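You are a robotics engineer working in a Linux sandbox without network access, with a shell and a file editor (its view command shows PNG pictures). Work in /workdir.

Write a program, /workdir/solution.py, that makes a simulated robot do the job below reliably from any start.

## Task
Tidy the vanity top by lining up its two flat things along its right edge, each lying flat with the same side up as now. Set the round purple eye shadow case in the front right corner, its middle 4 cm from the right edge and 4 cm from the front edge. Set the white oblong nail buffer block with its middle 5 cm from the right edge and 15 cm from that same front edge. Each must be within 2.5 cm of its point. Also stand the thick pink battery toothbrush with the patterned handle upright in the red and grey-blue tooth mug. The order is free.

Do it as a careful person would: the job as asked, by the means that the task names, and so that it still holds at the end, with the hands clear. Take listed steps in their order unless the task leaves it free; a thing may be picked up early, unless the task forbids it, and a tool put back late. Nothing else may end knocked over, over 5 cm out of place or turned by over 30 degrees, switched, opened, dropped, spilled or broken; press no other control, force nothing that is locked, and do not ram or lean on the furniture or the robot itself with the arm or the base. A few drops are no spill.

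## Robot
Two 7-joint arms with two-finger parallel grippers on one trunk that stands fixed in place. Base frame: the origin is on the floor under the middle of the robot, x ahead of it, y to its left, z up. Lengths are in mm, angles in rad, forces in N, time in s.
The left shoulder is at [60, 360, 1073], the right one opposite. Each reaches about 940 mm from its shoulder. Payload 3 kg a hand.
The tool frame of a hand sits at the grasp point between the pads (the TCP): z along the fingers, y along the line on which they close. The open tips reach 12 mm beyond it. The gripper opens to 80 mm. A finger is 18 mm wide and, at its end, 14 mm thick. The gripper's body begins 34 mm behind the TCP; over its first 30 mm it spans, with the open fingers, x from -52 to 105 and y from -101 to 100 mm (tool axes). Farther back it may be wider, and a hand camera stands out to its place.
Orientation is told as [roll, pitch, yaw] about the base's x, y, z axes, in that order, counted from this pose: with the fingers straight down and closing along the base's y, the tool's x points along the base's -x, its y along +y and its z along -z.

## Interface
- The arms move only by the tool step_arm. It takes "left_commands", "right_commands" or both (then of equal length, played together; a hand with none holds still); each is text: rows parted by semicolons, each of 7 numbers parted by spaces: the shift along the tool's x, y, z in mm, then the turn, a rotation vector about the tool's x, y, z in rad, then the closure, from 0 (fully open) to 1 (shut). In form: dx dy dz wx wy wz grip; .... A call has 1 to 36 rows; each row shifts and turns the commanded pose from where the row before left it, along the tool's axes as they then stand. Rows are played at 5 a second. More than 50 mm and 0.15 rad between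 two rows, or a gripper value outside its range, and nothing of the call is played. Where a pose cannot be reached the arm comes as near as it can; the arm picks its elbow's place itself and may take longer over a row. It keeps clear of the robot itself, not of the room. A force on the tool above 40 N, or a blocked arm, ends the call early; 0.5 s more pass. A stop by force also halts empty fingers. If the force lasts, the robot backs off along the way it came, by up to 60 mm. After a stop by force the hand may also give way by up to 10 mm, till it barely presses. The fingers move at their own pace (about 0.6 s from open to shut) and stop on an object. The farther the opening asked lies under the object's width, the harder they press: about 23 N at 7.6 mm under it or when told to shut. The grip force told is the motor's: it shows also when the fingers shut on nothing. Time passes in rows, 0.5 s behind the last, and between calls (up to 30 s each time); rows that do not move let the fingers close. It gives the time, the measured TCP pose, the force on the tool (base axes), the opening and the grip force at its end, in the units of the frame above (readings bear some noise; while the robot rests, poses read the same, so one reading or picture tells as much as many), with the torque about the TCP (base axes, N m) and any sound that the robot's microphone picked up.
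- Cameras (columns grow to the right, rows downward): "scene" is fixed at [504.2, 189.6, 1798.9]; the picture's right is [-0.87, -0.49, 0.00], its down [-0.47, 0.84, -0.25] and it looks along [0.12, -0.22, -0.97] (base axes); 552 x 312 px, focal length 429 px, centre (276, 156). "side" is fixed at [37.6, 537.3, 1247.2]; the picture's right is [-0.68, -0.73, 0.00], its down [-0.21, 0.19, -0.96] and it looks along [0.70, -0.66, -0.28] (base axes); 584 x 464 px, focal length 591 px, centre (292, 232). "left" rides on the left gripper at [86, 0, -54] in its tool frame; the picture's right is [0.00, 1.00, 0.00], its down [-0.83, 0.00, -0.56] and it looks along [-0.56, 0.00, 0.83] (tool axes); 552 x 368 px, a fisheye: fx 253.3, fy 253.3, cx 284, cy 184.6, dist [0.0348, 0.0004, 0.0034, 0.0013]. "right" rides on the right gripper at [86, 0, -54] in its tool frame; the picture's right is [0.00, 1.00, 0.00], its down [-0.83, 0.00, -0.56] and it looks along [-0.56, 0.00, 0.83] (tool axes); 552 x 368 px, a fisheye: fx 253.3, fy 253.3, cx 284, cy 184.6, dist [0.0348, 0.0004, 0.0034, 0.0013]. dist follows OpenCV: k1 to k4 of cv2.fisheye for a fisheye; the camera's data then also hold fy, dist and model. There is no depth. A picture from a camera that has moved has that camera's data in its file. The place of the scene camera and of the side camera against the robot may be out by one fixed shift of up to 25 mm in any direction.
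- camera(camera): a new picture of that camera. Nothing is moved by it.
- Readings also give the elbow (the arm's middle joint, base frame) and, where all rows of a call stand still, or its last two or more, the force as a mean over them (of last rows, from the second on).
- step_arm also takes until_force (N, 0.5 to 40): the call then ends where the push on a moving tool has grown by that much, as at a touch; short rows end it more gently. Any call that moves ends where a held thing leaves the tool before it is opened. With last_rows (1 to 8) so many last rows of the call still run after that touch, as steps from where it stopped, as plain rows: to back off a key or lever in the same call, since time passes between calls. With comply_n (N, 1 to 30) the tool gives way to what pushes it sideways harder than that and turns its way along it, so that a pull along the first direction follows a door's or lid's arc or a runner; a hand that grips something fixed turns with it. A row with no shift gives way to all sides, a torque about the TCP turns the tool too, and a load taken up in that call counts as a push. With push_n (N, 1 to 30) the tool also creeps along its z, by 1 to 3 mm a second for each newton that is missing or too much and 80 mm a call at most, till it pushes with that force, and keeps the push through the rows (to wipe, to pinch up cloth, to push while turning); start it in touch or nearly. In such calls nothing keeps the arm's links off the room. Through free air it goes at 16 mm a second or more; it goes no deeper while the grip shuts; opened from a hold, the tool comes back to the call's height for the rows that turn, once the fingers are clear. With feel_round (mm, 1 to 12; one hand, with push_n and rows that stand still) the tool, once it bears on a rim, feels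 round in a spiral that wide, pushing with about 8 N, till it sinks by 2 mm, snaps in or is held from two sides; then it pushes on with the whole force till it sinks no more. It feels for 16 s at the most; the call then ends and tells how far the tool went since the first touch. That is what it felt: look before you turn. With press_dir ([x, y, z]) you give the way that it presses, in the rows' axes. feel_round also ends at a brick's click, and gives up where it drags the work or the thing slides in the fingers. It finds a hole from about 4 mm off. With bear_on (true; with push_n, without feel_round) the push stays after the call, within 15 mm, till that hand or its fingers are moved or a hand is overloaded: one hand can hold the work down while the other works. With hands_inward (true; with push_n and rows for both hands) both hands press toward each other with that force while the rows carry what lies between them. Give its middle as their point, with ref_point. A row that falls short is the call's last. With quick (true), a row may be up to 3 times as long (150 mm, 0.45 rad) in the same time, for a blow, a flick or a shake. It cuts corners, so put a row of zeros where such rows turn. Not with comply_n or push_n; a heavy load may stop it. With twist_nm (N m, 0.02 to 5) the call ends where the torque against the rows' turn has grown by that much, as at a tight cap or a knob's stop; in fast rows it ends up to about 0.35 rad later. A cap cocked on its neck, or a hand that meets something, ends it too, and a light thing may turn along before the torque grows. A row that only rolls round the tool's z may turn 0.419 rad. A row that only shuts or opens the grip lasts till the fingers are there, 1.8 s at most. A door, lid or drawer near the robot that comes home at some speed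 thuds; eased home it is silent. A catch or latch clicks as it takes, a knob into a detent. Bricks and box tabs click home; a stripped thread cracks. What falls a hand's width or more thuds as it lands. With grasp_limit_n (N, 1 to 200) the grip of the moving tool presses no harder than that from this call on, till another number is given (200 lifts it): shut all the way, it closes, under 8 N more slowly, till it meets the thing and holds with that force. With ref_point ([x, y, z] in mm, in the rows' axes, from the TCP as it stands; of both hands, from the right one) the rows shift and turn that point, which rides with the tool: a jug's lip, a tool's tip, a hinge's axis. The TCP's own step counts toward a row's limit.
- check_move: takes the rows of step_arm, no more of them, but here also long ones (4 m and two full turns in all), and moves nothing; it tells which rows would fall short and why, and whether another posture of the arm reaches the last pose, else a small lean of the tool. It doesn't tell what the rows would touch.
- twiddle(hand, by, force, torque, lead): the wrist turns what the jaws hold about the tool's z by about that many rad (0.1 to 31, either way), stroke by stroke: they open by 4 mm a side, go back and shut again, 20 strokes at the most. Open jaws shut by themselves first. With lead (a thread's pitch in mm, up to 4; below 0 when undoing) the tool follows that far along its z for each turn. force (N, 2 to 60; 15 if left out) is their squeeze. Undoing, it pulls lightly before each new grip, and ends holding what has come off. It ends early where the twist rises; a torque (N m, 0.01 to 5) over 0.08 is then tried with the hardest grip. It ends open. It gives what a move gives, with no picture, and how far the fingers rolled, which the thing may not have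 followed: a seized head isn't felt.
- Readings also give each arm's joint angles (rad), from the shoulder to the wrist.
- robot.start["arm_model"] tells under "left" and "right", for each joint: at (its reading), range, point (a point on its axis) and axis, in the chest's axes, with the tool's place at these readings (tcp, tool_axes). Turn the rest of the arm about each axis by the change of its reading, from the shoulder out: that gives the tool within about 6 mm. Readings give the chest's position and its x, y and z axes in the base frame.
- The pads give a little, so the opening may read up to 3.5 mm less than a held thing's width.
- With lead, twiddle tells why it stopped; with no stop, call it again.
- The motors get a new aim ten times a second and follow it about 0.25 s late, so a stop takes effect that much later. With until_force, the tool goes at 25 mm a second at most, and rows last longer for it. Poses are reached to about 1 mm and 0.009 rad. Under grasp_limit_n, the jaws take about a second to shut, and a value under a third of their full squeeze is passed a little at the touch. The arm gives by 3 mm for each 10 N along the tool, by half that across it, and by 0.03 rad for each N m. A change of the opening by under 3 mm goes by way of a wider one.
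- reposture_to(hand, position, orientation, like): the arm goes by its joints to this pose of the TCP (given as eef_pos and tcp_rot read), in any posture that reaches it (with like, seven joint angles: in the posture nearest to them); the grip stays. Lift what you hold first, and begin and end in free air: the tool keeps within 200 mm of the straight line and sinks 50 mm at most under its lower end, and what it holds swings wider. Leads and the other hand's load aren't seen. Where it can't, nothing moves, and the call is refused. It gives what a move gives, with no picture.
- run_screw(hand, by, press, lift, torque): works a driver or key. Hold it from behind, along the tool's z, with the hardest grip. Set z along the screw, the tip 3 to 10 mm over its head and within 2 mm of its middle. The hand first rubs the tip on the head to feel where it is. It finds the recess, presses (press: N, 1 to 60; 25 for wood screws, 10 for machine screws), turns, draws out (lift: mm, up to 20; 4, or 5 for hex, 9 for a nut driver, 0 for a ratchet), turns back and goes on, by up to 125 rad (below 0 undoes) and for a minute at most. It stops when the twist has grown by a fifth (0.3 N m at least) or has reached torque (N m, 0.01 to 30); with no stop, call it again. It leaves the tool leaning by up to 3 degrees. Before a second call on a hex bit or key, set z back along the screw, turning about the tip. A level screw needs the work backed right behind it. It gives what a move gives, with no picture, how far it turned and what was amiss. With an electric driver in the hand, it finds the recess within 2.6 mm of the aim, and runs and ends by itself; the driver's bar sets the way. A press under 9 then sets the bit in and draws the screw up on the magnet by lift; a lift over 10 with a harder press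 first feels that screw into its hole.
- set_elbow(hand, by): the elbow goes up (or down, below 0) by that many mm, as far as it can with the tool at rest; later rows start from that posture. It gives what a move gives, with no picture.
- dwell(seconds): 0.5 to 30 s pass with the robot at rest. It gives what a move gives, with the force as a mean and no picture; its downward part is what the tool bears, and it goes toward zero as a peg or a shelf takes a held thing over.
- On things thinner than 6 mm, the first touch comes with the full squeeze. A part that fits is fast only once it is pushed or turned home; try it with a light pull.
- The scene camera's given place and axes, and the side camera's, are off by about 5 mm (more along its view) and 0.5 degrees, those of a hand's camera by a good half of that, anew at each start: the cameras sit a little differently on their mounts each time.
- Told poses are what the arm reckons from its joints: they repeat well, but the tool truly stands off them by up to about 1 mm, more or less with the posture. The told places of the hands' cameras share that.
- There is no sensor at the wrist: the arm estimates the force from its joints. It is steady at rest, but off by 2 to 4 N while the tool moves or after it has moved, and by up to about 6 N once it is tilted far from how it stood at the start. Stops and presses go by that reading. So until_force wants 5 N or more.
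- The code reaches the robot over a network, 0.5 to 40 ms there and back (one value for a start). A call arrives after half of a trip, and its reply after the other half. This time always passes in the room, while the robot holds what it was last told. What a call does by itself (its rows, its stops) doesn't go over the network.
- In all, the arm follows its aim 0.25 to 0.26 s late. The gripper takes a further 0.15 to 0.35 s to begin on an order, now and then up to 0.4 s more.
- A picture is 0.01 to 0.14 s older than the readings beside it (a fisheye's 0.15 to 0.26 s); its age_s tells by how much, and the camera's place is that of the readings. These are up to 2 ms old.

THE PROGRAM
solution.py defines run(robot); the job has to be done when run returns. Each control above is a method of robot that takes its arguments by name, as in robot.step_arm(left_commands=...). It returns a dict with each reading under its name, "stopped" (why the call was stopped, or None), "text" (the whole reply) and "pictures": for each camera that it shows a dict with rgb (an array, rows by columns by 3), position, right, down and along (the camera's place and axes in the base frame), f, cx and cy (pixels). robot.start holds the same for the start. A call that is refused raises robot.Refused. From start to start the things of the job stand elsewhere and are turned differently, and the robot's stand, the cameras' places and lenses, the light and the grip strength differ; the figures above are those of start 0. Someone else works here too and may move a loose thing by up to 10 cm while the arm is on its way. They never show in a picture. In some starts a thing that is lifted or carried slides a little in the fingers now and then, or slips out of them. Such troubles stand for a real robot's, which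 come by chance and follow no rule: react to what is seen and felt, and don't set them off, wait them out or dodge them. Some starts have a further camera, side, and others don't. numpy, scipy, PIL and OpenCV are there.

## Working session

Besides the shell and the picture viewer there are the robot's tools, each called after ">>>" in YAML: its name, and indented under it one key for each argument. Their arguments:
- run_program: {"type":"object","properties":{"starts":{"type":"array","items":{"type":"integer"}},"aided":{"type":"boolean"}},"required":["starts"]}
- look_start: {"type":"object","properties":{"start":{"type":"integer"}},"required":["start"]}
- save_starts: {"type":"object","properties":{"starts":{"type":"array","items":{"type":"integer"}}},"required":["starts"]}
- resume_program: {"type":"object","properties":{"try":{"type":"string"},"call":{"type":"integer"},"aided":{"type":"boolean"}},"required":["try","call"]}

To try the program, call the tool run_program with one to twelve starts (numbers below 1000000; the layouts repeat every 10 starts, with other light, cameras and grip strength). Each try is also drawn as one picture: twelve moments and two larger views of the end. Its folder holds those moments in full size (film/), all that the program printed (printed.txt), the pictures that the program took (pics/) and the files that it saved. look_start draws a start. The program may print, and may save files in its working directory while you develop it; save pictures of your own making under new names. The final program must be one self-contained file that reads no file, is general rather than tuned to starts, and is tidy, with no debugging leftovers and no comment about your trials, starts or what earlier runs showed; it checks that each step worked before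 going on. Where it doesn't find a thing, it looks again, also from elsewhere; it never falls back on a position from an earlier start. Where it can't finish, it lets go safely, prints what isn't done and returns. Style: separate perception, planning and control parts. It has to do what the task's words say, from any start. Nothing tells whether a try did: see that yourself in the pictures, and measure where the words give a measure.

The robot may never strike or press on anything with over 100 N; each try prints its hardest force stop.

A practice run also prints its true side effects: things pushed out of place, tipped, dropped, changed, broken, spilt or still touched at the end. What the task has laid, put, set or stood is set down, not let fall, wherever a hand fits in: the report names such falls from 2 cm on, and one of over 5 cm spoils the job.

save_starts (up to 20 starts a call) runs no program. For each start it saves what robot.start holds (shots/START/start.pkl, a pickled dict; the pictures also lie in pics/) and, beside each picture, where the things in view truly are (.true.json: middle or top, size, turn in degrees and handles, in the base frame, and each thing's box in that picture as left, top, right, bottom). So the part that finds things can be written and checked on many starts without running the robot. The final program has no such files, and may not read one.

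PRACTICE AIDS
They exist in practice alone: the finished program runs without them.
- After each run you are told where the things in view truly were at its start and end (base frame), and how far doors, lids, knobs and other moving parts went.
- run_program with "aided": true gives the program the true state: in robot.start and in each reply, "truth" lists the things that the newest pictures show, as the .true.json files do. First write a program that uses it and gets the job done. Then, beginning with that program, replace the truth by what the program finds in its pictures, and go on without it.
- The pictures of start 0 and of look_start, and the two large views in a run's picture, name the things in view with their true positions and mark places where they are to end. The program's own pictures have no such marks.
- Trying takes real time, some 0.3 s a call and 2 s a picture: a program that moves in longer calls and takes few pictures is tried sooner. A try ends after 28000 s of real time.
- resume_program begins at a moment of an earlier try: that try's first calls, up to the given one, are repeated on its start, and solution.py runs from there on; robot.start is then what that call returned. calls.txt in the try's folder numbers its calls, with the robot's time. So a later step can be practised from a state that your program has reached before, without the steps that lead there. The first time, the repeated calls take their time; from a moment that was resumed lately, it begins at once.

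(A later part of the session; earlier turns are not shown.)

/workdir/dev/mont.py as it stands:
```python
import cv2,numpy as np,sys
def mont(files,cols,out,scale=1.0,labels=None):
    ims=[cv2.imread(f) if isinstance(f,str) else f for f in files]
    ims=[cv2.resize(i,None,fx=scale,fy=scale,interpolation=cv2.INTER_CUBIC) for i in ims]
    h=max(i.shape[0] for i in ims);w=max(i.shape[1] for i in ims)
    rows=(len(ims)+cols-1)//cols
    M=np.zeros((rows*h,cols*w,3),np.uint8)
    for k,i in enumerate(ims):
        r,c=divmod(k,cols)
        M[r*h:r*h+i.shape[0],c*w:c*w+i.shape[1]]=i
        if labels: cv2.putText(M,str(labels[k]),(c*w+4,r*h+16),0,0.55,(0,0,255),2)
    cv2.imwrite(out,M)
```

```bash
cd /workdir; ls; ls runs | tail -20; head -c 5000 runs/014_start10/printed.txt; cat dev/calls.py
```

```text
dev
pics
runs
shots
solution.py
src
start0
010_start5
010_start7
011_start7
012_start10
012_start12
012_start16
012_start17
013_start20
013_start21
013_start23
013_start24
013_start25
013_start26
013_start27
013_start28
013_start29
013_start32
014_start10
014_start16
014_start17
vanity 0.9480842590332031 1.0 0.9480842590332031 [0.5391243139550048, 0.45946433656531893, 0.2724226233254571, 0.24357856479394932]
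  find buffer [ 55.2 184.3] [0.84 1.  ]
  find case [116.8 145.8] [0.78 1.  ]
frame [ 520.8 -109.4  830. ] 0.04
  find brush [334.1 265.9] [0.87 1.  ]
  find green brush [336.3 235.6] [0.9 1. ]
  find mug [316.3 186.9] [0.75 0.85]
  in mug 0.0
  follow buffer [0.9 3.6] [0.69 1.  ]
  find buffer [150.8  50.7] [0.7 1. ]
  find case [116.3 145.6] [0.79 1.  ]
frame [ 520.8 -109.2  830. ] 0.0
  find brush [334.2 266.1] [0.86 1.  ]
  find green brush [336.9 235.6] [0.9 1. ]
  find mug [316.4 187.4] [0.77 0.85]
  in mug 0.0
  follow case [ 1.1 -0.3] [0.71 1.  ]
  find buffer [150.8  50.7] [0.68 1.  ]
  find case [37.1 39. ] [0.79 0.92]
frame [ 521.3 -109.8  830. ] 0.07
  find brush [335.  266.1] [0.87 1.  ]
  find green brush [337.2 235.8] [0.9 1. ]
  find mug [316.8 187.8] [0.76 0.84]
  in mug 0.0
  follow brush [-0.9  0.6] [0.88 1.  ]
  follow brush [0.  0.5] [0.85 1.  ]
  held [49.1  0.2 42.9] [0.88 0.88]
  held [52.  -0.1 43.8] [0.87 0.88]
  follow mug [ 0.8 -1.6] [0.88 0.29]
  held [51.5 -0.1 44.7] [0.83 0.88]
  held [51.3 -0.3 44.1] [0.86 0.88]
  follow mug [-0.9  1.9] [0.73 0.42]
down [ 1.3  0.8 -1.7] [-0.31  0.9   0.8   1.69  0.02 -0.19 -0.63]
  held [35.3 -1.1 37. ] [0.1  0.82]
Looking again: the brush is no longer in the hand
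  find buffer [150.9  50.7] [0.69 1.  ]
  find case [36.9 38.7] [0.78 0.9 ]
frame [ 521.2 -109.6  830. ] 0.11
  find brush [-30. 291.] [0. 0.]
  find green brush [-30. 303.] [0. 0.]
  find mug [318.1 185.8] [0.68 1.  ]
  in mug 0.0
  find brush [-48. 315.] [0. 0.]
  find green brush [-36. 336.] [0. 0.]
  find mug [318.2 185. ] [0.69 1.  ]
  in mug 0.01
Looking again: nothing that is left can be seen and reached
  find buffer [150.8  51. ] [0.68 1.  ]
  find case [36.9 38.7] [0.8  0.92]
frame [ 521.5 -109.7  830. ] 0.14
  find brush [-24. 288.] [0. 0.]
  find green brush [-33. 267.] [0. 0.]
  find mug [317.6 185.1] [0.67 1.  ]
  in mug 0.0
  find brush [-36. 333.] [0. 0.]
  find green brush [-39. 333.] [0. 0.]
  find mug [317.6 184.8] [0.69 1.  ]
  in mug 0.01
Looking again: nothing that is left can be seen and reached
  find buffer [151.1  50.8] [0.71 1.  ]
  find case [37.4 38.5] [0.8  0.92]
frame [ 521.1 -109.7  830. ] 0.07
  find brush [-30. 297.] [0. 0.]
  find green brush [-30. 288.] [0. 0.]
  find mug [317.6 185.8] [0.66 1.  ]
  in mug 0.0
  find brush [-36. 333.] [0. 0.]
  find green brush [-39. 336.] [0. 0.]
  find mug [318.1 185.3] [0.68 1.  ]
  in mug 0.03
Looking again: nothing that is left can be seen and reached
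  find buffer [150.9  51. ] [0.74 1.  ]
  find case [37.1 38.7] [0.79 0.91]
frame [ 521.  -109.8  830. ] -0.04
  find brush [-30. 297.] [0. 0.]
  find green brush [-30. 312.] [0. 0.]
  find mug [317.  185.9] [0.67 1.  ]
  in mug 0.0
  find brush [-39. 339.] [0. 0.]
  find green brush [-39. 330.] [0. 0.]
  find mug [317.4 185.5] [0.69 1.  ]
  in mug 0.02
Looking again: nothing that is left can be seen and reached
  find buffer [150.8  50.3] [0.7 1. ]
  find case [36.8 38.4] [0.8  0.92]
frame [ 521.1 -109.2  830. ] 0.14
  find brush [-27. 324.] [0. 0.]
  find green brush [-30. 303.] [0. 0.]
  find mug [318.1 184.3] [0.66 1.  ]
  in mug 0.0
  find brush [-36. 333.] [0. 0.]
  find green brush [-36. 333.] [0. 0.]
  find mug [318.2 184.4] [0.68 1.  ]
  in mug 0.01
Looking again: nothing that is left can be seen and reached
  find buffer [150.5  50.5] [0.69 1.  ]
  find case [36.8 38.4] [0.81 0.93]
frame [ 521.3 -109.6  830. ] 0.11
  find brush [-27. 318.] [0. 0.]
  find green brush [-30. 291.] [0. 0.]
  find mug [316.8 185.2] [0.67 1.  ]
  in mug 0.0
  find brush [-42. 330.] [0. 0.]
  find green brush [-36. 333.] [0. 0.]
  find mug [317.1 185. ] [0.69 1.  ]
  in mug 0.01
Looking again: nothing that is left can be seen and reached
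  find buffer [150.8  50.7] [0.72 1.  ]
  find case [36.8 38.7] [0.81 0.94]
frame [ 521.2 -109.7  830. ] 0.14
  find brush [-30. 294.] [0. 0.]
  find green brush [-30. 306.] [0. 0.]
  find mug [317.3 184.5] [0.67 1.  ]
  in mug 0.0
  find brush [-36. 336.] [0. 0.]
  find green brush [-39. 330.] [0. 0.]
  find mug [317.4 184.5] [0.69 1.  ]
  in mug 0.02
Looking again: nothing that is left can be seen and reached
  find buffer [150.5  50.3] [0.71 1.  ]
  find case [36.8 38.5] [0.81 0.91]
frame [ 521.3 -109.4  830. ] 0.14
  find brush [-27. 255.] [0. 0.]
  find green brush [-33. 330.] [0. 0.]
  find mug [317.6 184.6] [0.67 1.  ]
  in mug 0.0
  find brush [-39. 339.] [0. 0.]
  find green brush [-39. 336.] [0. 0.]
  find mug [317.4 184.7] [0.69 1.  ]
  in mug 0.03
Looking again: nothing that is left can be seen and reached
  find buffer [151.1  50.3] [0.7 1. ]
  find case [37.1 38.2] [0.81 0.91]
frame [ 521.3 -109.4  830. ] 0.14
  find brush [-30. 270.] [0. 0.]
  find green brush [-27. 270.] [0. 0.]
  find mug [317.  184.2] [0.69 1.  ]
  in mug 0.0
  find brush [-39. 339.] [0. 0.]
  find green brush [-42. 330.] [0. 0.import sys,pickle,numpy as np
sys.path.insert(0,'/workdir/dev')
from lib import build
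from mont import mont
from scipy.spatial.transform import Rotation
np.set_printoptions(legacy="1.25",precision=1,suppress=True,linewidth=170)
def calls(run): return pickle.load(open(f'/workdir/runs/{run}/calls.pkl','rb'))
NAMES={'nail buffer':'buffer','eye shadow case':'case','tooth mug':'mug','battery toothbrush':'brush'}
def true_frame(g,L):
    for c in L:
        for t in c[2].get('truth') or []:
            if t['name']=='vanity right top':
                a=np.radians(t['yaw']+90);F=g['level_pose'](*t['top'][:2],a,830.)
                return g['Pose'](F.place([-128,-110,0]),F.R)
def things(F,truth):
    T={}
    for t in truth or []:
        if t['name'] in NAMES or 'green' in t['name'] or 'kid' in t['name']:
            n=NAMES.get(t['name'],t['name']);c=F.local(t['centre'])
            if n=='brush' and np.linalg.norm(c-[336,237,89])<4: n='green brush'
            while n in T: n+='2'
            T[n]=(c,np.radians(t['yaw'])-F.yaw,t.get('tilt'))
    return T
def hand(g,r,side): return g['Pose'](r[side+'_eef_pos'],Rotation.from_euler('xyz',r[side+'_tcp_rot']).as_matrix()@g['FINGERS_DOWN'])
def show(g,L,a=0,b=None,side='left',names=('brush','green brush','brush2','mug')):
    F=true_frame(g,L)
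    for i,c in list(enumerate(L))[a:b]:
        r=c[2];s=f"{i} {c[0][:5]} {'>'.join(x for x in c[3].split('>')[3:] if x not in('_play','try_move','<genexpr>','line_up_flats','stand_brush_in_mug'))}"
        if c[0]=='check_move':
            if 'every row' not in r['text']: print(s,r['text'][:200])
            continue
        if side+'_eef_pos' in r and c[0]!='camera':
            h=F.inverse()@hand(g,r,side)
            s+=f" t={r['t']:.0f} {h.p} yaw{np.degrees(g['hand_yaw'](h)):.0f} gap{r[side+'_finger_gap']:.1f} F{np.array(r[side+'_contact_force'])} {r['stopped'] or ''}"
        T=things(F,r.get('truth'))
        s+=' | '+' '.join(f"{n}{T[n][0].round().astype(int)}{'t%d'%T[n][2] if T[n][2] else ''}" for n in names if n in T)
        print(s)
def dataset(g,run,keep=None):
    """views in the TRUE vanity frame with calibrated cameras, each with the truth"""
    L=calls(run);F=true_frame(g,L);s=L[0][2]
    st={k:(hand(g,s,k),s[k+'_finger_gap']) for k in('left','right')}
    cams={k:g['HandCamera'](s['pictures'][k],st[k][0]) for k in st}
    for k in st: cams[k].view(s['pictures'][k],*st[k])
    D=[];T={};rnd=0
    for i,(name,kw,r,where) in enumerate(L):
        if name!='camera' and 'left_eef_pos' in r:
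            st={k:(hand(g,r,k),r[k+'_finger_gap']) for k in st}
        T=dict(T,**things(F,r.get('truth')))
        if name=='camera' and kw['camera'] in st:
            k=kw['camera'];h=F.inverse()@st[k][0];pic=r['pictures'][k]
            w=where.split('>')
            tag='back' if 'find_vanity' in w else 'survey' if 'survey' in w else 'lookout' if 'views_from' in w else 'flat' if 'carry_flat' in w else 'neck' if 'grip_neck' in w else 'load' if 'check_load' in w else 'other'
            if keep and tag not in keep and len(cams[k].pad_matches)>=6: continue
            v=cams[k].view(pic,h,st[k][1])
            if not keep or tag in keep: D.append(dict(run=run,i=i,side=k,hand=h,gap=st[k][1],pic=pic,view=v,T=T,tag=tag,F=F))
    return D
def draw(l,edges_poses,scale=2,crop=None,v=None):
    import cv2
    v=v or l['view']
    im=cv2.resize(l['pic']['rgb'][...,::-1].copy(),None,fx=scale,fy=scale,interpolation=cv2.INTER_CUBIC);U=[]
    for edges,pose in edges_poses:
        for e in edges:
            for u in v.pixels(pose.place(e.points)):
                u=(u+.5)*scale-.5;U.append(u)
                cv2.circle(im,tuple(int(round(c)) for c in u),1,(0,255,0),-1)
    if crop:
        c=(np.max(U,0)+np.min(U,0))/2;im=cv2.getRectSubPix(im,crop,tuple(map(float,c)))
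    return im
R12=['012_start10','012_start12','012_start16','012_start17']
R13=['013_start%d'%s for s in (20,21,23,24,25,26,27,28,29,32)]
```

```bash
cd /workdir; cat src/e_job.py
```

```text
# =============================================================================
# The job
# =============================================================================

ROUNDS = 12
TOLERANCE = 12.0
# Places from which the top is looked at: TCP, yaw and tilt in degrees.  The flat things
# are seen from the front, clear of the hand's shadow.  Each second set is for a second look.
FRONT_LOOKOUTS = (
    (((-60, 130, 200), 0, 0), ((40, 40, 170), 10, 0), ((-40, 260, 200), -25, 0)),
    (((-20, 10, 200), 25, 0), ((-20, 170, 160), 0, 0), ((40, 130, 280), 0, 0)),
)
BACK_LOOKOUTS = (
    (((130, 170, 230), 10, 25), ((170, 330, 210), -30, 22)),
    (((100, 250, 240), -5, 20), ((210, 400, 230), -55, 20)),
)


def lookout(point, yaw, tilt):
    return Pose(point, hand_axes(deg(yaw), deg(tilt)))


class Job:
    def __init__(self, robot):
        self.robot = robot
        self.arms = [Arm(robot, side) for side in ("left", "right")]
        self.things = {}          # poses of what lies or stands on the top, as last seen
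        self.back_views = []      # the last views of the mug and the brushes

    # ---- moving about

    def try_travel(self, arm, goal, gap=Arm.MAX_GAP):
        """Takes the empty hand to a pose by a free way, with this opening."""
        for path in free_routes(Room(self.things), arm.shoulder, arm.pose, goal, max(gap, arm.gap)):
            if arm.reaches(path):
                arm.closure = 1 - gap / arm.MAX_GAP
                return arm.try_move(path, slack=15.0)
        return False

    def travel(self, arm, goal, gap=Arm.MAX_GAP):
        if not self.try_travel(arm, goal, gap):
            raise Setback(f"the {arm.side} hand did not get through")

    def unwind(self, arm):
        if arm.wound_up and any(self.try_travel(arm, pose) for pose in open_air_poses(arm.shoulder, arm.pose)):
            arm.unwind(next(open_air_poses(arm.shoulder, arm.pose)))

    def park(self, arm):
        if parking_pose(arm.side, arm.shoulder, arm.pose).distance_to(arm.pose) > 20.0:
            self.unwind(arm)
            self.travel(arm, parking_pose(arm.side, arm.shoulder, arm.pose))

    def make_ready(self, arm):
        """Gives this arm the room and the posture to work."""
        for other in self.arms:
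            if other is not arm:
                self.park(other)
        self.unwind(arm)

    # ---- looking

    def find_vanity(self):
        """Draws the hands back, finds the vanity and from then on works in its frame."""
        views = [arm.camera.view(self.robot.start["pictures"][arm.side], arm.pose, arm.gap)
                 for arm in self.arms]
        for yaw, tilt in ((0, 0), (30, 0), (-30, 0), (0, -15)):
            for arm in self.arms:
                x, y, z = arm.pose.p
                arm.try_move([lookout((min(x, 330.0), y, z), yaw, tilt)])
                views.append(arm.look())
            scene = View(self.robot.camera(camera="scene")["pictures"]["scene"])
            frame = find_vanity(views, [scene])
            if frame:
                for arm in self.arms:
                    arm.frame = frame
                # The arm that is nearer to the back of the top does the work where it can.
                self.arms.sort(key=lambda arm: norm(arm.shoulder[:2] - (300, 260)))
                return
        raise Setback("the vanity was not found")

    def looks(self, arm, lookout_sets):
        """The views so far, after each further set of lookouts."""
        views = []
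        for lookouts in lookout_sets:
            views += [arm.look() for place in lookouts if self.try_travel(arm, lookout(*place))]
            if len(views) >= 2:
                yield views

    def survey(self):
        """Finds all things anew; where one is missing, looks once more from elsewhere."""
        arm, flats, standing = self.arms[0], {}, {}
        self.make_ready(arm)
        correction = Pose([0, 0, 0])
        for views in self.looks(arm, FRONT_LOOKOUTS):
            correction = vanity_correction(views)
            flats = find_flats([view.seen_from(correction) for view in views])
            if flats.keys() == GOALS.keys():
                break
        for each in self.arms:
            each.frame = each.frame @ correction
        print("frame", arm.frame.p.round(1), np.degrees(arm.frame.yaw).round(2))  # DEV
        for self.back_views in self.looks(arm, BACK_LOOKOUTS):
            standing = find_standing(self.back_views)
            if standing.keys() >= {"brush", "mug"}:
                break
        self.things = {**flats, **standing}

    def confirm(self, name, views):
        """Notes a thing's finer pose; the newest view has to show it about where it was."""
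        pose = follow(views, name, self.things[name])
        if not pose:
            raise Setback(f"the {name} is not where it was")
        self.things[name] = pose

    def left_to_do(self):
        places = {**GOALS, "brush": self.things["mug"].p if "mug" in self.things else np.full(3, np.inf)}
        return [name for name, place in places.items()
                if name not in self.things or norm(self.things[name].p - place) > TOLERANCE]

    # ---- the flat things

    def transfer_for(self, arm, name, point):
        """The best way to move a flat thing to a point that this arm can follow, or None."""
        for plan in itertools.islice(flat_transfers(self.things, name, point, arm.shoulder), 6):
            approach = untwisted(arm.shoulder, [arm.pose, plan.pick.backed(LOOK_HEIGHT)])[1:]
            if arm.reaches([*approach, plan.pick, *plan.carry, plan.place]):
                return plan
        return None

    def move_a_flat(self, waiting):
        """Brings one of these to its place, or aside if each blocks the other."""
        moves = [(name, GOALS[name]) for name in waiting]
        if len(waiting) > 1:
            moves += itertools.product(waiting, SPARE_PLACES)
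        for (name, point), arm in itertools.product(moves, self.arms):
            plan = self.transfer_for(arm, name, point)
            if plan:
                self.make_ready(arm)
                self.carry_flat(arm, name, plan)
                return True
        return False

    def carry_flat(self, arm, name, plan):
        grip = self.things[name].inverse() @ plan.pick
        self.travel(arm, plan.pick.backed(LOOK_HEIGHT), plan.gap)
        self.confirm(name, [arm.look()])
        pick = self.things[name] @ grip
        arm.move([pick.backed(24)], arm.CARRY)
        arm.feel([pick])
        try:
            if arm.pose.p[2] > pick.p[2] + 2.5:
                raise Setback(f"a finger met something beside the {name}")
            arm.set_gap(0)
            if not arm.holds(WIDTHS[name]):
                raise Setback(f"the {name} was missed")
            del self.things[name]
            if not (arm.try_move(plan.carry, arm.CARRY) and arm.holds(WIDTHS[name])):
                raise Setback(f"the {name} did not reach its place")
        finally:
            self.set_down(arm, name, pick.p[2])

    @staticmethod
    def set_down(arm, name, grip_height):
        """Lowers whatever the hand holds till it lies, lets go and rises."""
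        if arm.closure == 1 and arm.gap > 3.0:
            arm.feel([arm.pose.shifted(UP * (grip_height - 0.5 - arm.pose.p[2]))])
            arm.set_gap(min(arm.gap + RELEASE_PLAY, arm.MAX_GAP))
        arm.move([arm.pose.backed(HOVER)], arm.CARRY, slack=15.0)

    # ---- the toothbrush

    def stand_brush_in_mug(self):
        arm = self.arms[0]
        pick = self.neck_grip_for(arm)
        self.travel(arm, pick.backed(APPROACH), NECK_GAP)
        try:
            pick = self.grip_neck(arm, pick)
            self.carry_brush(arm, pick)
        finally:
            self.put_back(arm, pick)

    def neck_grip_for(self, arm):
        """The best grip on the brush from which the arm can also bring it into the mug."""
        for pick in neck_grips(self.things, arm.shoulder)[:12]:
            ways_in = insertions(self.things, brush_in_hand(self.things["brush"], pick), arm.shoulder)
            way = [pick.backed(APPROACH), pick, *lift_off(self.things, pick),
                   mug_lookout(self.things["mug"], pick)]
            if any(arm.reaches(way + way_in) for way_in in ways_in[:6]):
                return pick
        raise Setback("there is no free way to take the brush into the mug")

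    def grip_neck(self, arm, pick):
        """Closes in on the brush's neck, looking twice on the way, and grips it."""
        grip, views = self.things["brush"].inverse() @ pick, list(self.back_views)
        for nearer in (32.0, 24.0):
            views.append(arm.look())
            self.confirm("brush", views)
            pick = self.things["brush"] @ grip
            arm.move([pick.backed(nearer)], arm.CARRY)
        arm.feel([pick])
        if arm.pose.distance_to(pick) > 3.0:
            raise Setback("a finger met something beside the brush")
        arm.set_gap(0)
        if not arm.holds(WIDTHS["brush"]):
            raise Setback("the brush's neck was missed")
        return pick

    @staticmethod
    def check_load(arm, held):
        """A view past the held brush, and the brush's pose in the hand."""
        view = arm.look()
        held = arm.holds(WIDTHS["brush"]) and held_brush(view, arm.pose, held)
        if not held:
            raise Setback("the brush is no longer in the hand")
        return view.without(brush_hulls(arm.pose @ held)), held

    def insertion_for(self, arm, held):
        for path in insertions(self.things, held, arm.shoulder)[:12]:
            if arm.reaches(path):
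                return path
        raise Setback("there is no free way into the mug")

    def carry_brush(self, arm, pick):
        """Lifts the brush, sets it on the floor of the mug and lets go."""
        *off, high = lift_off(self.things, pick)
        arm.move(off, arm.SLOW)
        _, held = self.check_load(arm, brush_in_hand(self.things["brush"], pick))
        arm.move([high, mug_lookout(self.things["mug"], pick)], arm.CARRY)
        view, held = self.check_load(arm, held)
        self.confirm("mug", self.back_views + [view])
        arm.move(self.insertion_for(arm, held)[:1], arm.CARRY)
        _, held = self.check_load(arm, held)
        *way_in, bottom = self.insertion_for(arm, held)
        if not arm.feel(way_in):
            raise Setback("the brush met something on its way into the mug")
        view, held = self.check_load(arm, held)
        follow([view], "mug", self.things["mug"])  # DEV
        arm.feel([bottom, bottom.shifted(-4 * UP)])
        print("down", (arm.pose.p - bottom.p).round(1), arm.joints.round(2))  # DEV
        view, held = self.check_load(arm, held)  # DEV
        follow([view], "mug", self.things["mug"])  # DEV
        if arm.pose.p[2] > bottom.p[2] + 15.0:
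            raise Setback("the brush did not reach the mug's floor")
        arm.set_gap(RELEASE_GAP)

    @staticmethod
    def put_back(arm, pick):
        """Stands the brush where it was taken from if it is still held, and draws the hand back."""
        if arm.holds(WIDTHS["brush"]):
            if arm.pose.distance_to(pick) > 30.0:
                above = [pose.shifted(UP * (pick.p[2] + LIFT - pose.p[2])) for pose in (arm.pose, pick)]
                arm.try_move([*above, pick.shifted(UP * 30)], arm.CARRY)
            arm.feel([pick.shifted(UP * 10), pick.shifted(-UP)])
        if arm.closure == 1:
            arm.set_gap(NECK_GAP)
        arm.feel([arm.pose.backed(30)])
        arm.try_move([arm.pose.backed(APPROACH - 30)], arm.CARRY)

    # ---- all of it

    def take_next_step(self):
        waiting = [name for name in self.left_to_do() if name in self.things]
        if self.move_a_flat([name for name in waiting if name in GOALS]):
            return
        if "brush" not in waiting or "mug" not in self.things:
            raise Setback("nothing that is left can be seen and reached")
        self.stand_brush_in_mug()

    def work(self):
        """Works in rounds: each step is followed by a look at the whole top."""
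        self.find_vanity()
        self.survey()
        for _ in range(ROUNDS):
            if not self.left_to_do():
                break
            try:
                self.take_next_step()
            except Setback as setback:
                print("Looking again:", setback)
            self.survey()
        self.park(self.arms[0])


def run(robot):
    job = Job(robot)
    try:
        job.work()
    except Setback as setback:
        print("Stopping:", setback)
    missing = job.left_to_do()
    print("Not done: " + ", ".join(missing) if missing else "Done.")
```

```bash
cd /workdir; cat src/a_head.py src/c_plan.py src/d_control.py
```

```text
"""Tidy the vanity: line up the eye shadow case and the nail buffer along the
right edge, and stand the pink battery toothbrush in the tooth mug.

The file has four parts: geometry, perception, planning and control; the job
at the end puts them together.  Lengths are in mm, angles in rad.  Once the
vanity is found, all places are in its frame: the origin is the front right
corner of the top, x points to the mirror, y to the left and z up.
"""
import copy
import itertools
from collections import namedtuple

import cv2
import numpy as np
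from scipy import ndimage
from scipy.interpolate import PchipInterpolator
from scipy.spatial.transform import Rotation

# =============================================================================
# The job, and the shapes of the things in it
# =============================================================================

GOALS = {"buffer": np.array([150.0, 50.0, 0.0]), "case": np.array([40.0, 40.0, 0.0])}
SPARE_PLACES = np.array([[110.0, 150.0, 0.0], [50.0, 170.0, 0.0], [170.0, 170.0, 0.0]])

TOP_HEIGHT = 830.0
MIRROR_X = 354.0
# y and x along the front edge, up to the middle of the basin.
FRONT_EDGE = [(0, 3), (150, 3), (178, 2), (202, -3.5), (250, -26.5), (300, -59.5), (350, -94),
              (400, -120), (507, -134)]
BASIN_MIDDLE, BASIN_RADII = np.array([143.0, 507.0]), np.array([228.0, 274.0])
HOLDER_MIDDLE, HOLDER_RADIUS = np.array([279.0, 96.0]), 55.0

CASE_RADIUS, CASE_HEIGHT = 26.0, 16.0
BUFFER_SIZE = np.array([85.0, 26.0, 16.0])
MUG_HEIGHT, MUG_FLOOR, MUG_RIM_RADIUS, MUG_FOOT_RADIUS = 125.0, 5.0, 32.0, 26.5
BRUSH_LENGTH = 178.0
# Height above the foot and radius: handle, shoulder, neck.
BRUSH_PROFILE = np.array([[0, 12.4], [85, 12.6], [119, 3.4], [164, 2.9]])
BRUSH_HEAD_HEIGHT, BRUSH_HEAD_RADIUS = 171.0, 7.0
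PATTERN_HEIGHT = 75.0    # the handle is patterned up to here
NECK_HEIGHT = 151.0      # gripped here, the fingers stay above the mug's rim

# Boxes in the tool's frame: lowest corner, highest corner, rounding around them.
HAND_BOXES = np.array([
    [-21, -101, -105, 21, 101, -36, 0],   # body
    [-25, -105, -165, 25, 92, -105, 0],   # cable and handle
    [-52, -14, -90, -30, 14, -54, 0],     # box on its back
    [75, -14, -87, 108, 14, -52, 0],      # camera
    [21, -6, -105, 80, 6, -72, 0],        # camera's arm
    [0, 0, -260, 0, 0, -130, 46],         # wrist
], float)
FINGER_BOXES = np.array([                 # the finger on the +y side, from its pad's face
    [-9, 0, -9, 9, 14, 11, 0],
    [-9.5, 3, -15, 9.5, 17, -9, 0],
    [-10, 6, -21, 10, 21, -15, 0],
    [-10.5, 9, -36, 10.5, 26, -21, 0],
], float)
PAD_THICKNESS, PAD_TIP = 9.0, 9.5

# =============================================================================
# Geometry
# =============================================================================

UP = np.array([0.0, 0.0, 1.0])
FINGERS_DOWN = np.diag([-1.0, 1.0, -1.0])
deg = np.radians


class Pose:
    """A place p and axes R (as columns)."""

    def __init__(self, p, R=np.eye(3)):
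        self.p, self.R = np.array(p, float), R

    def __matmul__(self, inner):
        return Pose(self.place(inner.p), self.R @ inner.R)

    def place(self, points):
        """Points given in this frame, as seen from outside."""
        return np.asarray(points, float) @ self.R.T + self.p

    def local(self, points):
        """Points given from outside, as seen in this frame."""
        return (np.asarray(points, float) - self.p) @ self.R

    def inverse(self):
        return Pose(-self.p @ self.R, self.R.T)

    def shifted(self, by):
        return Pose(self.p + by, self.R)

    def backed(self, by):
        """The pose drawn back along its own z."""
        return self.shifted(-by * self.R[:, 2])

    def distance_to(self, other):
        return norm(other.p - self.p)

    def angle_to(self, other):
        return norm(Rotation.from_matrix(self.R.T @ other.R).as_rotvec())

    @property
    def yaw(self):
        return np.arctan2(self.R[1, 0], self.R[0, 0])


def norm(v):
    return np.linalg.norm(v, axis=-1)


def unit(v):
    return v / (norm(v)[..., None] + 1e-12)


def heading(angle):
    """Level unit vectors at these angles from x."""
    return np.stack([np.cos(angle), np.sin(angle), np.zeros_like(angle)], -1)


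def wrap(angle, period=2 * np.pi):
    return (angle + period / 2) % period - period / 2


def turn(vector):
    return Rotation.from_rotvec(vector).as_matrix()


def level_pose(x, y, yaw=0.0, z=0.0):
    return Pose([x, y, z], turn(UP * yaw))


def axes_along(axis):
    """The least turn that brings z onto this axis."""
    pivot = np.cross(UP, axis)
    return turn(unit(pivot) * np.arctan2(norm(pivot), axis[2]))


def hand_axes(yaw, tilt=0.0):
    """Tool axes with the fingers raised by tilt from straight down toward yaw."""
    return turn(UP * yaw) @ turn([0, -tilt, 0]) @ FINGERS_DOWN


def hand_yaw(pose):
    return np.arctan2(-pose.R[0, 1], pose.R[1, 1])


def steps(start, end, stride, angle):
    """Poses along the straight way to end, at most stride and angle apart."""
    spin = Rotation.from_matrix(start.R.T @ end.R).as_rotvec()
    count = int(np.ceil(max(start.distance_to(end) / stride, norm(spin) / angle, 1)))
    return [Pose(start.p + share * (end.p - start.p), start.R @ turn(share * spin))
            for share in np.arange(1, count + 1) / count]


def path_steps(path, stride, angle):
    return [pose for a, b in zip(path, path[1:]) for pose in steps(a, b, stride, angle)]


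def mug_radius(height):
    return np.interp(height, (0, MUG_HEIGHT), (MUG_FOOT_RADIUS, MUG_RIM_RADIUS))


def brush_radius(height):
    return np.interp(height, *BRUSH_PROFILE.T)


# =============================================================================
# Planning
# =============================================================================

def chain(a, b, radius, spacing=6.0):
    """Spheres (x, y, z, radius) along a line."""
    points = np.linspace(a, b, int(norm(np.subtract(b, a)) / spacing) + 2)
    return np.c_[points, np.full(len(points), radius)]


def hoop(middle, radii, z, radius, count):
    """Spheres along a level ellipse."""
    points = middle + heading(np.arange(count) * 2 * np.pi / count)[:, :2] * radii
    return np.c_[points, np.full((count, 2), (z, radius))]


def vanity_fixtures():
    """What stands on and beside the vanity and has to be kept clear of."""
    parts = [hoop(BASIN_MIDDLE, BASIN_RADII - inset, 0, 18, 160) for inset in (19, 38)]
    parts += [hoop(HOLDER_MIDDLE, HOLDER_RADIUS, z, 6, 40) for z in (8, 30, 55, 80, 100)]
    # The toothbrushes in the holder lean outward, the tubes stand between them.
    for x, y, lean in ((230, 85, -165), (229, 102, 175), (234, 119, 153), (238, 68, -141),
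                       (251, 57, -122), (300, 138, 60), (316, 72, -33)):
        middle = np.array([x, y, 108])
        parts.append(chain(middle, middle + 19 * heading(deg(lean)) + 96 * UP, 7))
    parts += [chain((243, 133, z), (285, 121, z), 5) for z in (120, 145, 169)]
    parts += [chain((306, 127, z), (310, 80, z), 5) for z in (150, 175, 202)]
    # The tap, and the bottles on the trolley to the right.
    parts += [chain((335, 508, 20), (335, 508, 110), 32), chain((335, 508, 70), (205, 508, 70), 22),
              chain((335, 508, 105), (240, 508, 130), 20)]
    parts += [chain((x, -220, 0), (x, -220, 180), 45, 30) for x in (150, 200, 250, 300)]
    return np.vstack(parts)


def brush_spheres():
    heights = np.arange(13.0, 168.0, 5.0)
    shaft = np.c_[np.outer(heights, UP), brush_radius(heights)]
    head = chain((-3, 0, BRUSH_HEAD_HEIGHT), (3, 0, BRUSH_HEAD_HEIGHT), BRUSH_HEAD_RADIUS + 0.5)
    return np.vstack([shaft, head])


FIXTURES = vanity_fixtures()
SPHERES = {
    "case": hoop(0, CASE_RADIUS - 8, 8, 8, 16),
    "buffer": np.vstack([chain((-36, y, 8), (36, y, 8), 8) for y in (-5.5, 5.5)]),
    "mug": np.vstack([hoop(0, mug_radius(z) - 1.5, z, 1.5, 32)
                      for z in np.linspace(10, MUG_HEIGHT - 1.5, 15)]),
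    "brush": brush_spheres(),
    "green brush": brush_spheres(),
}

FINGER_WEIGHT = 2.5   # fingers are placed more exactly than the hand's far ends


def placed(spheres, pose):
    return np.c_[pose.place(spheres[:, :3]), spheres[:, 3]]


def hand_boxes(gap):
    """Middles, half sizes and roundings of the hand's boxes, and a weight for each."""
    boxes = np.vstack([HAND_BOXES, FINGER_BOXES, FINGER_BOXES])
    middles, halves = (boxes[:, 3:6] + boxes[:, :3]) / 2, (boxes[:, 3:6] - boxes[:, :3]) / 2
    middles[len(HAND_BOXES):, 1] += gap / 2
    middles[-len(FINGER_BOXES):, 1] *= -1
    weights = np.where(np.arange(len(boxes)) < len(HAND_BOXES), 1.0, FINGER_WEIGHT)
    return middles, halves, boxes[:, 6], weights


class Room:
    """Tells how clear the hand stays of the fixtures and of the things as last seen."""

    WIDE = 40.0

    def __init__(self, things, without=None):
        self.spheres = np.vstack([FIXTURES] + [placed(SPHERES[name], pose) for name, pose
                                               in things.items() if name != without])

    def _near(self, point, distance):
        return self.spheres[norm(self.spheres[:, :3] - point) - self.spheres[:, 3] < distance]

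    def hand_clearance(self, poses, gap):
        middles, halves, rounding, weights = hand_boxes(gap)
        least = self.WIDE
        for pose in poses:
            spheres = self._near(pose.backed(110).p, 200)
            outside = np.abs(pose.local(spheres[:, :3])[:, None] - middles) - halves
            free = norm(np.maximum(outside, 0)) + np.minimum(outside.max(-1), 0) - spheres[:, 3:]
            centres, reach = pose.place(middles), halves @ np.abs(pose.R).T
            to_mirror = MIRROR_X + 3 - centres[:, 0] - reach[:, 0]
            to_top = np.where(weights == 1, centres[:, 2] - reach[:, 2], np.inf)
            free = np.minimum(free.min(0, initial=np.inf), np.minimum(to_mirror, to_top))
            least = min(least, ((free - rounding) * weights).min())
        return least

    def load_clearance(self, name, poses):
        """The same for a carried thing at these poses of its own."""
        least = self.WIDE
        for pose in poses:
            own = placed(SPHERES[name], pose)
            spheres = self._near(own[:, :3].mean(0), 130)
            free = norm(own[:, None, :3] - spheres[:, :3]) - own[:, 3:] - spheres[:, 3]
            least = min(least, free.min(initial=np.inf), (MIRROR_X - own[:, 0] - own[:, 3]).min())
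        return least

    def path_clearance(self, path, gap):
        return self.hand_clearance(path[:1] + path_steps(path, 15.0, 0.15), gap)


def easy_yaw(shoulder, point):
    """The hand's yaw at this point with the wrist in the middle of its range."""
    return np.arctan2(point[1] - shoulder[1], point[0] - shoulder[0])


def twist(shoulder, pose):
    return wrap(hand_yaw(pose) - easy_yaw(shoulder, pose.p))


def untwisted(shoulder, path):
    """The path with half turns split, so that they go the way that the wrist allows."""
    result = path[:1]
    for a, b in zip(path, path[1:]):
        if abs(twist(shoulder, a) - twist(shoulder, b)) > deg(150):
            result.append(upright_at(shoulder, (a.p + b.p) / 2))
        result.append(b)
    return result


def free_routes(room, shoulder, start, goal, gap):
    """Ways for the empty hand that keep clear, the shortest first."""
    def drawn(pose, front, height):
        return Pose([min(pose.p[0], front), pose.p[1], max(pose.p[2], height)], pose.R)

    enough = min(20.0, room.hand_clearance([start, goal], gap) - 2.0)
    for front, height in ((np.inf, 0), (np.inf, 110), (120, 110), (50, 110), (np.inf, 290),
                          (200, 290), (50, 290)):
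        path = [start, drawn(start, front, height), drawn(goal, front, height), goal]
        if height == 0:
            path = [start, goal]
        path = untwisted(shoulder, path)
        if room.path_clearance(path, gap) >= enough:
            yield path[1:]


def upright_at(shoulder, point):
    return Pose(point, hand_axes(easy_yaw(shoulder, point)))


def parking_pose(side, shoulder, pose):
    """The nearest pose at which this hand is out of the other one's way."""
    x, y, z = pose.p
    y = max(y, 520.0) if side == "left" else min(y, -200.0)
    return upright_at(shoulder, (min(x, 0.0), y, max(z, 370.0)))


def open_air_poses(shoulder, pose):
    """Poses that are far from everything, the farthest first."""
    for front in (-40.0, 60.0, 160.0):
        point = (min(pose.p[0], front), pose.p[1], max(pose.p[2], 340.0))
        yield from (upright_at(shoulder, point), Pose(point, pose.R))


# ---- flat things ------------------------------------------------------------

Transfer = namedtuple("Transfer", "gap pick carry place")
WIDTHS = {"case": 2 * CASE_RADIUS, "buffer": BUFFER_SIZE[1], "brush": 7.0}
HOVER, LOOK_HEIGHT = 75.0, 135.0
RELEASE_PLAY = 14.0
MAX_TWIST = deg(105)


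def tip_depth(tilt):
    """How far the fingertips reach under the TCP."""
    return 11.3 * np.cos(tilt) + 9.0 * np.sin(tilt)


def flat_grips(name, at):
    """Hand poses that grip a flat thing low down, each with its opening and a cost."""
    if name == "case":
        ways = [(yaw, 0.0) for yaw in deg(np.arange(0, 360, 15))]
    else:
        ways = itertools.product((at.yaw, at.yaw + np.pi), (0.0, -16.0, 16.0, -28.0, 28.0))
    for (yaw, along), tilt, play in itertools.product(ways, deg([0, 12, 24]), (20.0, 12.0)):
        point = at.place([along, 0, 0]) + UP * (tip_depth(tilt) + 3.0)
        cost = 12 * tilt + abs(along) / 3 + (20 - play) / 2
        yield Pose(point, hand_axes(yaw, tilt)), WIDTHS[name] + play, cost


def flat_goals(name, at, point):
    """Poses for the thing at this point, each with a cost; the buffer goes along the edge."""
    if name == "case":
        return [(level_pose(*point[:2], at.yaw + deg(by)), 0.0) for by in range(0, 360, 30)]
    return [(level_pose(*point[:2], deg(yaw)), 20 * abs(np.sin(deg(yaw))))
            for yaw in range(0, 360, 30)]


def carry_path(room, name, at, pick, place):
    """The lowest way from pick to place on which hand and thing keep clear, or None."""
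    held = pick.inverse() @ at
    for lift, front in itertools.product((12.0, 26.0), (np.inf, 90.0, 55.0)):
        up, over = pick.shifted(UP * lift), place.shifted(UP * lift)
        vias = [Pose([front, *pose.p[1:]], pose.R) for pose in (up, over) if pose.p[0] > front]
        path = [up, *vias, over]
        poses = path_steps(path, 12.0, 0.15)
        ends = room.load_clearance(name, [at, place @ held])
        if (room.hand_clearance(poses, WIDTHS[name]) > 7.0
                and room.load_clearance(name, [pose @ held for pose in poses]) > min(7.0, ends)):
            return path
    return None


def flat_transfers(things, name, point, shoulder):
    """Ways to move a flat thing to a point, the best first."""
    room, at = Room(things, without=name), things[name]

    def rated(pose, gap, height):
        if abs(twist(shoulder, pose)) > MAX_TWIST:
            return np.inf
        free = room.path_clearance([pose, pose.backed(height)], gap)
        return np.inf if free < 6.0 else max(0.0, 22.0 - free) + 1.5 * twist(shoulder, pose) ** 2

    grips = [(cost + rated(pick, gap, LOOK_HEIGHT), pick, gap) for pick, gap, cost in flat_grips(name, at)]
    goals = [(goal, cost) for goal, cost in flat_goals(name, at, point)
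             if room.load_clearance(name, [goal]) > 4.0]
    options = []
    for cost, pick, gap in sorted(grips, key=lambda grip: grip[0])[:24]:
        for goal, goal_cost in goals if np.isfinite(cost) else ():
            place = goal @ at.inverse() @ pick
            if pick.angle_to(place) < deg(150):
                place_cost = rated(place, WIDTHS[name] + RELEASE_PLAY, HOVER)
                options.append((cost + goal_cost + pick.angle_to(place) + place_cost, gap, pick, place))
    for total, gap, pick, place in sorted(options, key=lambda option: option[0]):
        carry = carry_path(room, name, at, pick, place) if np.isfinite(total) else None
        if carry:
            yield Transfer(gap, pick, carry, place)


# ---- the toothbrush ---------------------------------------------------------

NECK_GAP, RELEASE_GAP = 16.0, 28.0
APPROACH, LIFT = 100.0, 150.0


def neck_grips(things, shoulder):
    """Hand poses that take the standing brush by its neck, the best first."""
    room, neck = Room(things, without="brush"), things["brush"].place(UP * NECK_HEIGHT)
    options = []
    for tilt, yaw in itertools.product(deg([42, 48, 54]), deg(np.arange(-60, 41, 4))):
        pick = Pose(neck, hand_axes(yaw, tilt)).backed(3.0)
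        free = min(room.path_clearance([pick, pick.backed(APPROACH)], NECK_GAP),
                   room.path_clearance([pick, pick.shifted(UP * 60)], WIDTHS["brush"]))
        if free > 0.0:
            cost = -min(free, 16.0) + 10 * abs(tilt - deg(54)) + 2 * twist(shoulder, pick) ** 2
            options.append((cost, pick))
    return [pick for _, pick in sorted(options, key=lambda option: option[0])]


def brush_in_hand(brush, pick):
    return pick.inverse() @ level_pose(*brush.p[:2], hand_yaw(pick))


def lift_off(things, pick):
    """Hand poses that raise the brush, away from the mirror and its neighbours."""
    foot = things["brush"].p
    pushes = [(foot - things[name].p) * 20 / norm(foot - things[name].p) ** 2
              for name in ("mug", "green brush") if name in things]
    away = unit(sum(pushes, np.array([-1.0, 0.0, 0.0])))
    return [pick.shifted(away * aside + UP * up) for aside, up in ((0, 4), (12, 14), (24, LIFT))]


def mug_lookout(mug, pick):
    """A pose at carrying height from which the mug is seen past the held brush."""
    return Pose(mug.p + (-115, 70, pick.p[2] + LIFT), turn(UP * (deg(-12) - hand_yaw(pick))) @ pick.R)


def hand_for_brush(held, foot, axis, yaw):
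    """The hand pose, at about this yaw, that gives the held brush this foot and axis."""
    plumb = axes_along(held.R[:, 2]).T
    plumb = turn(UP * (yaw - hand_yaw(Pose([0, 0, 0], plumb)))) @ plumb
    axes = axes_along(axis) @ plumb
    return Pose(foot - axes @ held.p, axes)


def insertion(mug, held, yaw, lean, toward):
    """Hand poses that enter the mug plumb and set the brush on its floor, leaning."""
    path = []
    for height, share in ((MUG_HEIGHT + 22, 0.0), (MUG_HEIGHT - 25, 0.0), (50.0, 0.8), (MUG_FLOOR, 1.0)):
        way, angle = heading(toward), share * lean
        foot = mug.p + UP * (height + 13 * np.sin(angle)) + way * share * (4 - 55 * lean)
        axis = UP * np.cos(angle) + way * np.sin(angle)
        path.append(hand_for_brush(held, foot, axis, yaw * (0.6 + 0.4 * share)))
    return path


def insertions(things, held, shoulder):
    """Ways to put the held brush into the mug, the best first."""
    room, options = Room(things, without="brush"), []
    for yaw, lean, toward in itertools.product(deg(np.arange(-47, 41, 3)), deg([0, 4, 7, 9, 11]),
                                               deg(np.arange(75, 226, 15))):
        if lean == 0 and toward != np.pi:
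            continue
        path = insertion(things["mug"], held, yaw, lean, toward)
        free = room.hand_clearance(path[-1:], RELEASE_GAP)
        if free > 2.0:
            options.append((25 * lean + twist(shoulder, path[-1]) ** 2, free, path))
    options.sort(key=lambda option: option[0] - min(option[1], 16.0))
    rated = []
    for cost, free, path in options[:40]:
        free = min(free, room.path_clearance(path, WIDTHS["brush"]),
                   room.path_clearance([path[-1], path[-1].backed(APPROACH)], RELEASE_GAP))
        if free > 2.0:
            rated.append((cost - min(free, 16.0), path))
    return [path for _, path in sorted(rated, key=lambda option: option[0])]


# =============================================================================
# Control
# =============================================================================

class Setback(Exception):
    """A step did not work; the job looks again and takes it anew."""


class Arm:
    """One arm, moved through poses that are given in the frame self.frame."""

    MAX_ROWS, STILL_ROWS, MAX_GAP = 36, 2, 80.0
    FAST, CARRY, SLOW = (40.0, 0.12), (16.0, 0.08), (4.0, 0.03)  # mm and rad a row

    def __init__(self, robot, side):
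        self.robot, self.side = robot, side
        self.frame = Pose([0, 0, 0])
        self.reading = robot.start
        self.aim = self._measured()
        self.closure = 0.0
        self.first_joints = self.joints
        self.camera = HandCamera(robot.start["pictures"][side], self.aim)
        chest = Pose(robot.start["chest position"], np.array(robot.start["chest axes"]).T)
        self._shoulder = chest.place(robot.start["arm_model"][side]["point"][0])

    def _measured(self):
        angles = self.reading[self.side + "_tcp_rot"]
        return Pose(self.reading[self.side + "_eef_pos"],
                    Rotation.from_euler("xyz", angles).as_matrix() @ FINGERS_DOWN)

    @property
    def pose(self):
        return self.frame.inverse() @ self._measured()

    @property
    def shoulder(self):
        return self.frame.local(self._shoulder)

    @property
    def gap(self):
        return self.reading[self.side + "_finger_gap"]

    @property
    def joints(self):
        return np.array(self.reading[self.side + "_joint angles"])

    @property
    def wound_up(self):
        """Whether the joints that roll about the arm have drifted far from their first angles."""
        return np.abs(self.joints - self.first_joints)[[0, 2, 4]].max() > 1.2

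    def _commands(self, poses):
        rows = []
        for a, b in zip([self.aim] + poses, poses):
            spin = Rotation.from_matrix(a.R.T @ b.R).as_rotvec()
            rows.append(" ".join(f"{v:.5f}" for v in (*a.local(b.p), *spin, self.closure)))
        return {self.side + "_commands": "; ".join(rows)}

    def _play(self, poses, **options):
        """Plays a row for each pose, then rests; tells whether the call ran to its end."""
        rows = self._commands(poses + poses[-1:] * self.STILL_ROWS)
        self.reading = self.robot.step_arm(**rows, **options)
        now = self._measured()
        on_aim = now.distance_to(poses[-1]) < 1.5 and now.angle_to(poses[-1]) < 0.015
        self.aim = poses[-1] if on_aim and not self.reading["stopped"] else now
        return not self.reading["stopped"]

    def reaches(self, path):
        """Whether the arm can follow these poses from where it is."""
        try:
            reply = self.robot.check_move(**self._commands([self.frame @ pose for pose in path]))
        except self.robot.Refused:
            return False
        return "every row is in reach" in reply["text"]

    def try_move(self, path, pace=FAST, slack=6.0, **options):
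        """Follows the poses; tells whether the last one was reached."""
        poses = path_steps([self.aim] + [self.frame @ pose for pose in path], *pace)
        rows = self.MAX_ROWS - self.STILL_ROWS
        for first in range(0, len(poses), rows):
            if not self._play(poses[first:first + rows], **options):
                return False
        return self.pose.distance_to(path[-1]) < slack and self.pose.angle_to(path[-1]) < slack / 80

    def move(self, path, pace=FAST, slack=6.0):
        if not self.try_move(path, pace, slack):
            raise Setback(f"the {self.side} hand stopped short ({self.reading['stopped']})")

    def unwind(self, pose):
        """Swings to this pose in free air, in the posture that is most like the first one."""
        goal = self.frame @ pose
        angles = Rotation.from_matrix(goal.R @ FINGERS_DOWN).as_euler("xyz")
        try:
            self.reading = self.robot.reposture_to(hand=self.side, position=goal.p.tolist(),
                                                   orientation=angles.tolist(), like=self.first_joints.tolist())
        except self.robot.Refused as refusal:
            print("The arm keeps its posture:", refusal)
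        self.aim = self._measured()

    def feel(self, path):
        """Follows the poses slowly up to the first touch; tells whether there was none."""
        return self.try_move(path, self.SLOW, until_force=6)

    def set_gap(self, gap):
        closure = 1 - gap / self.MAX_GAP
        if closure != self.closure:
            self.closure = closure
            self._play([self.aim])

    def holds(self, width):
        """Whether the shut fingers stand as far apart as a thing of this width asks."""
        return self.closure == 1 and abs(self.gap - width) < 4.5

    def look(self):
        """A view from this hand's camera."""
        picture = self.robot.camera(camera=self.side)["pictures"][self.side]
        return self.camera.view(picture, self.pose, self.gap)
```

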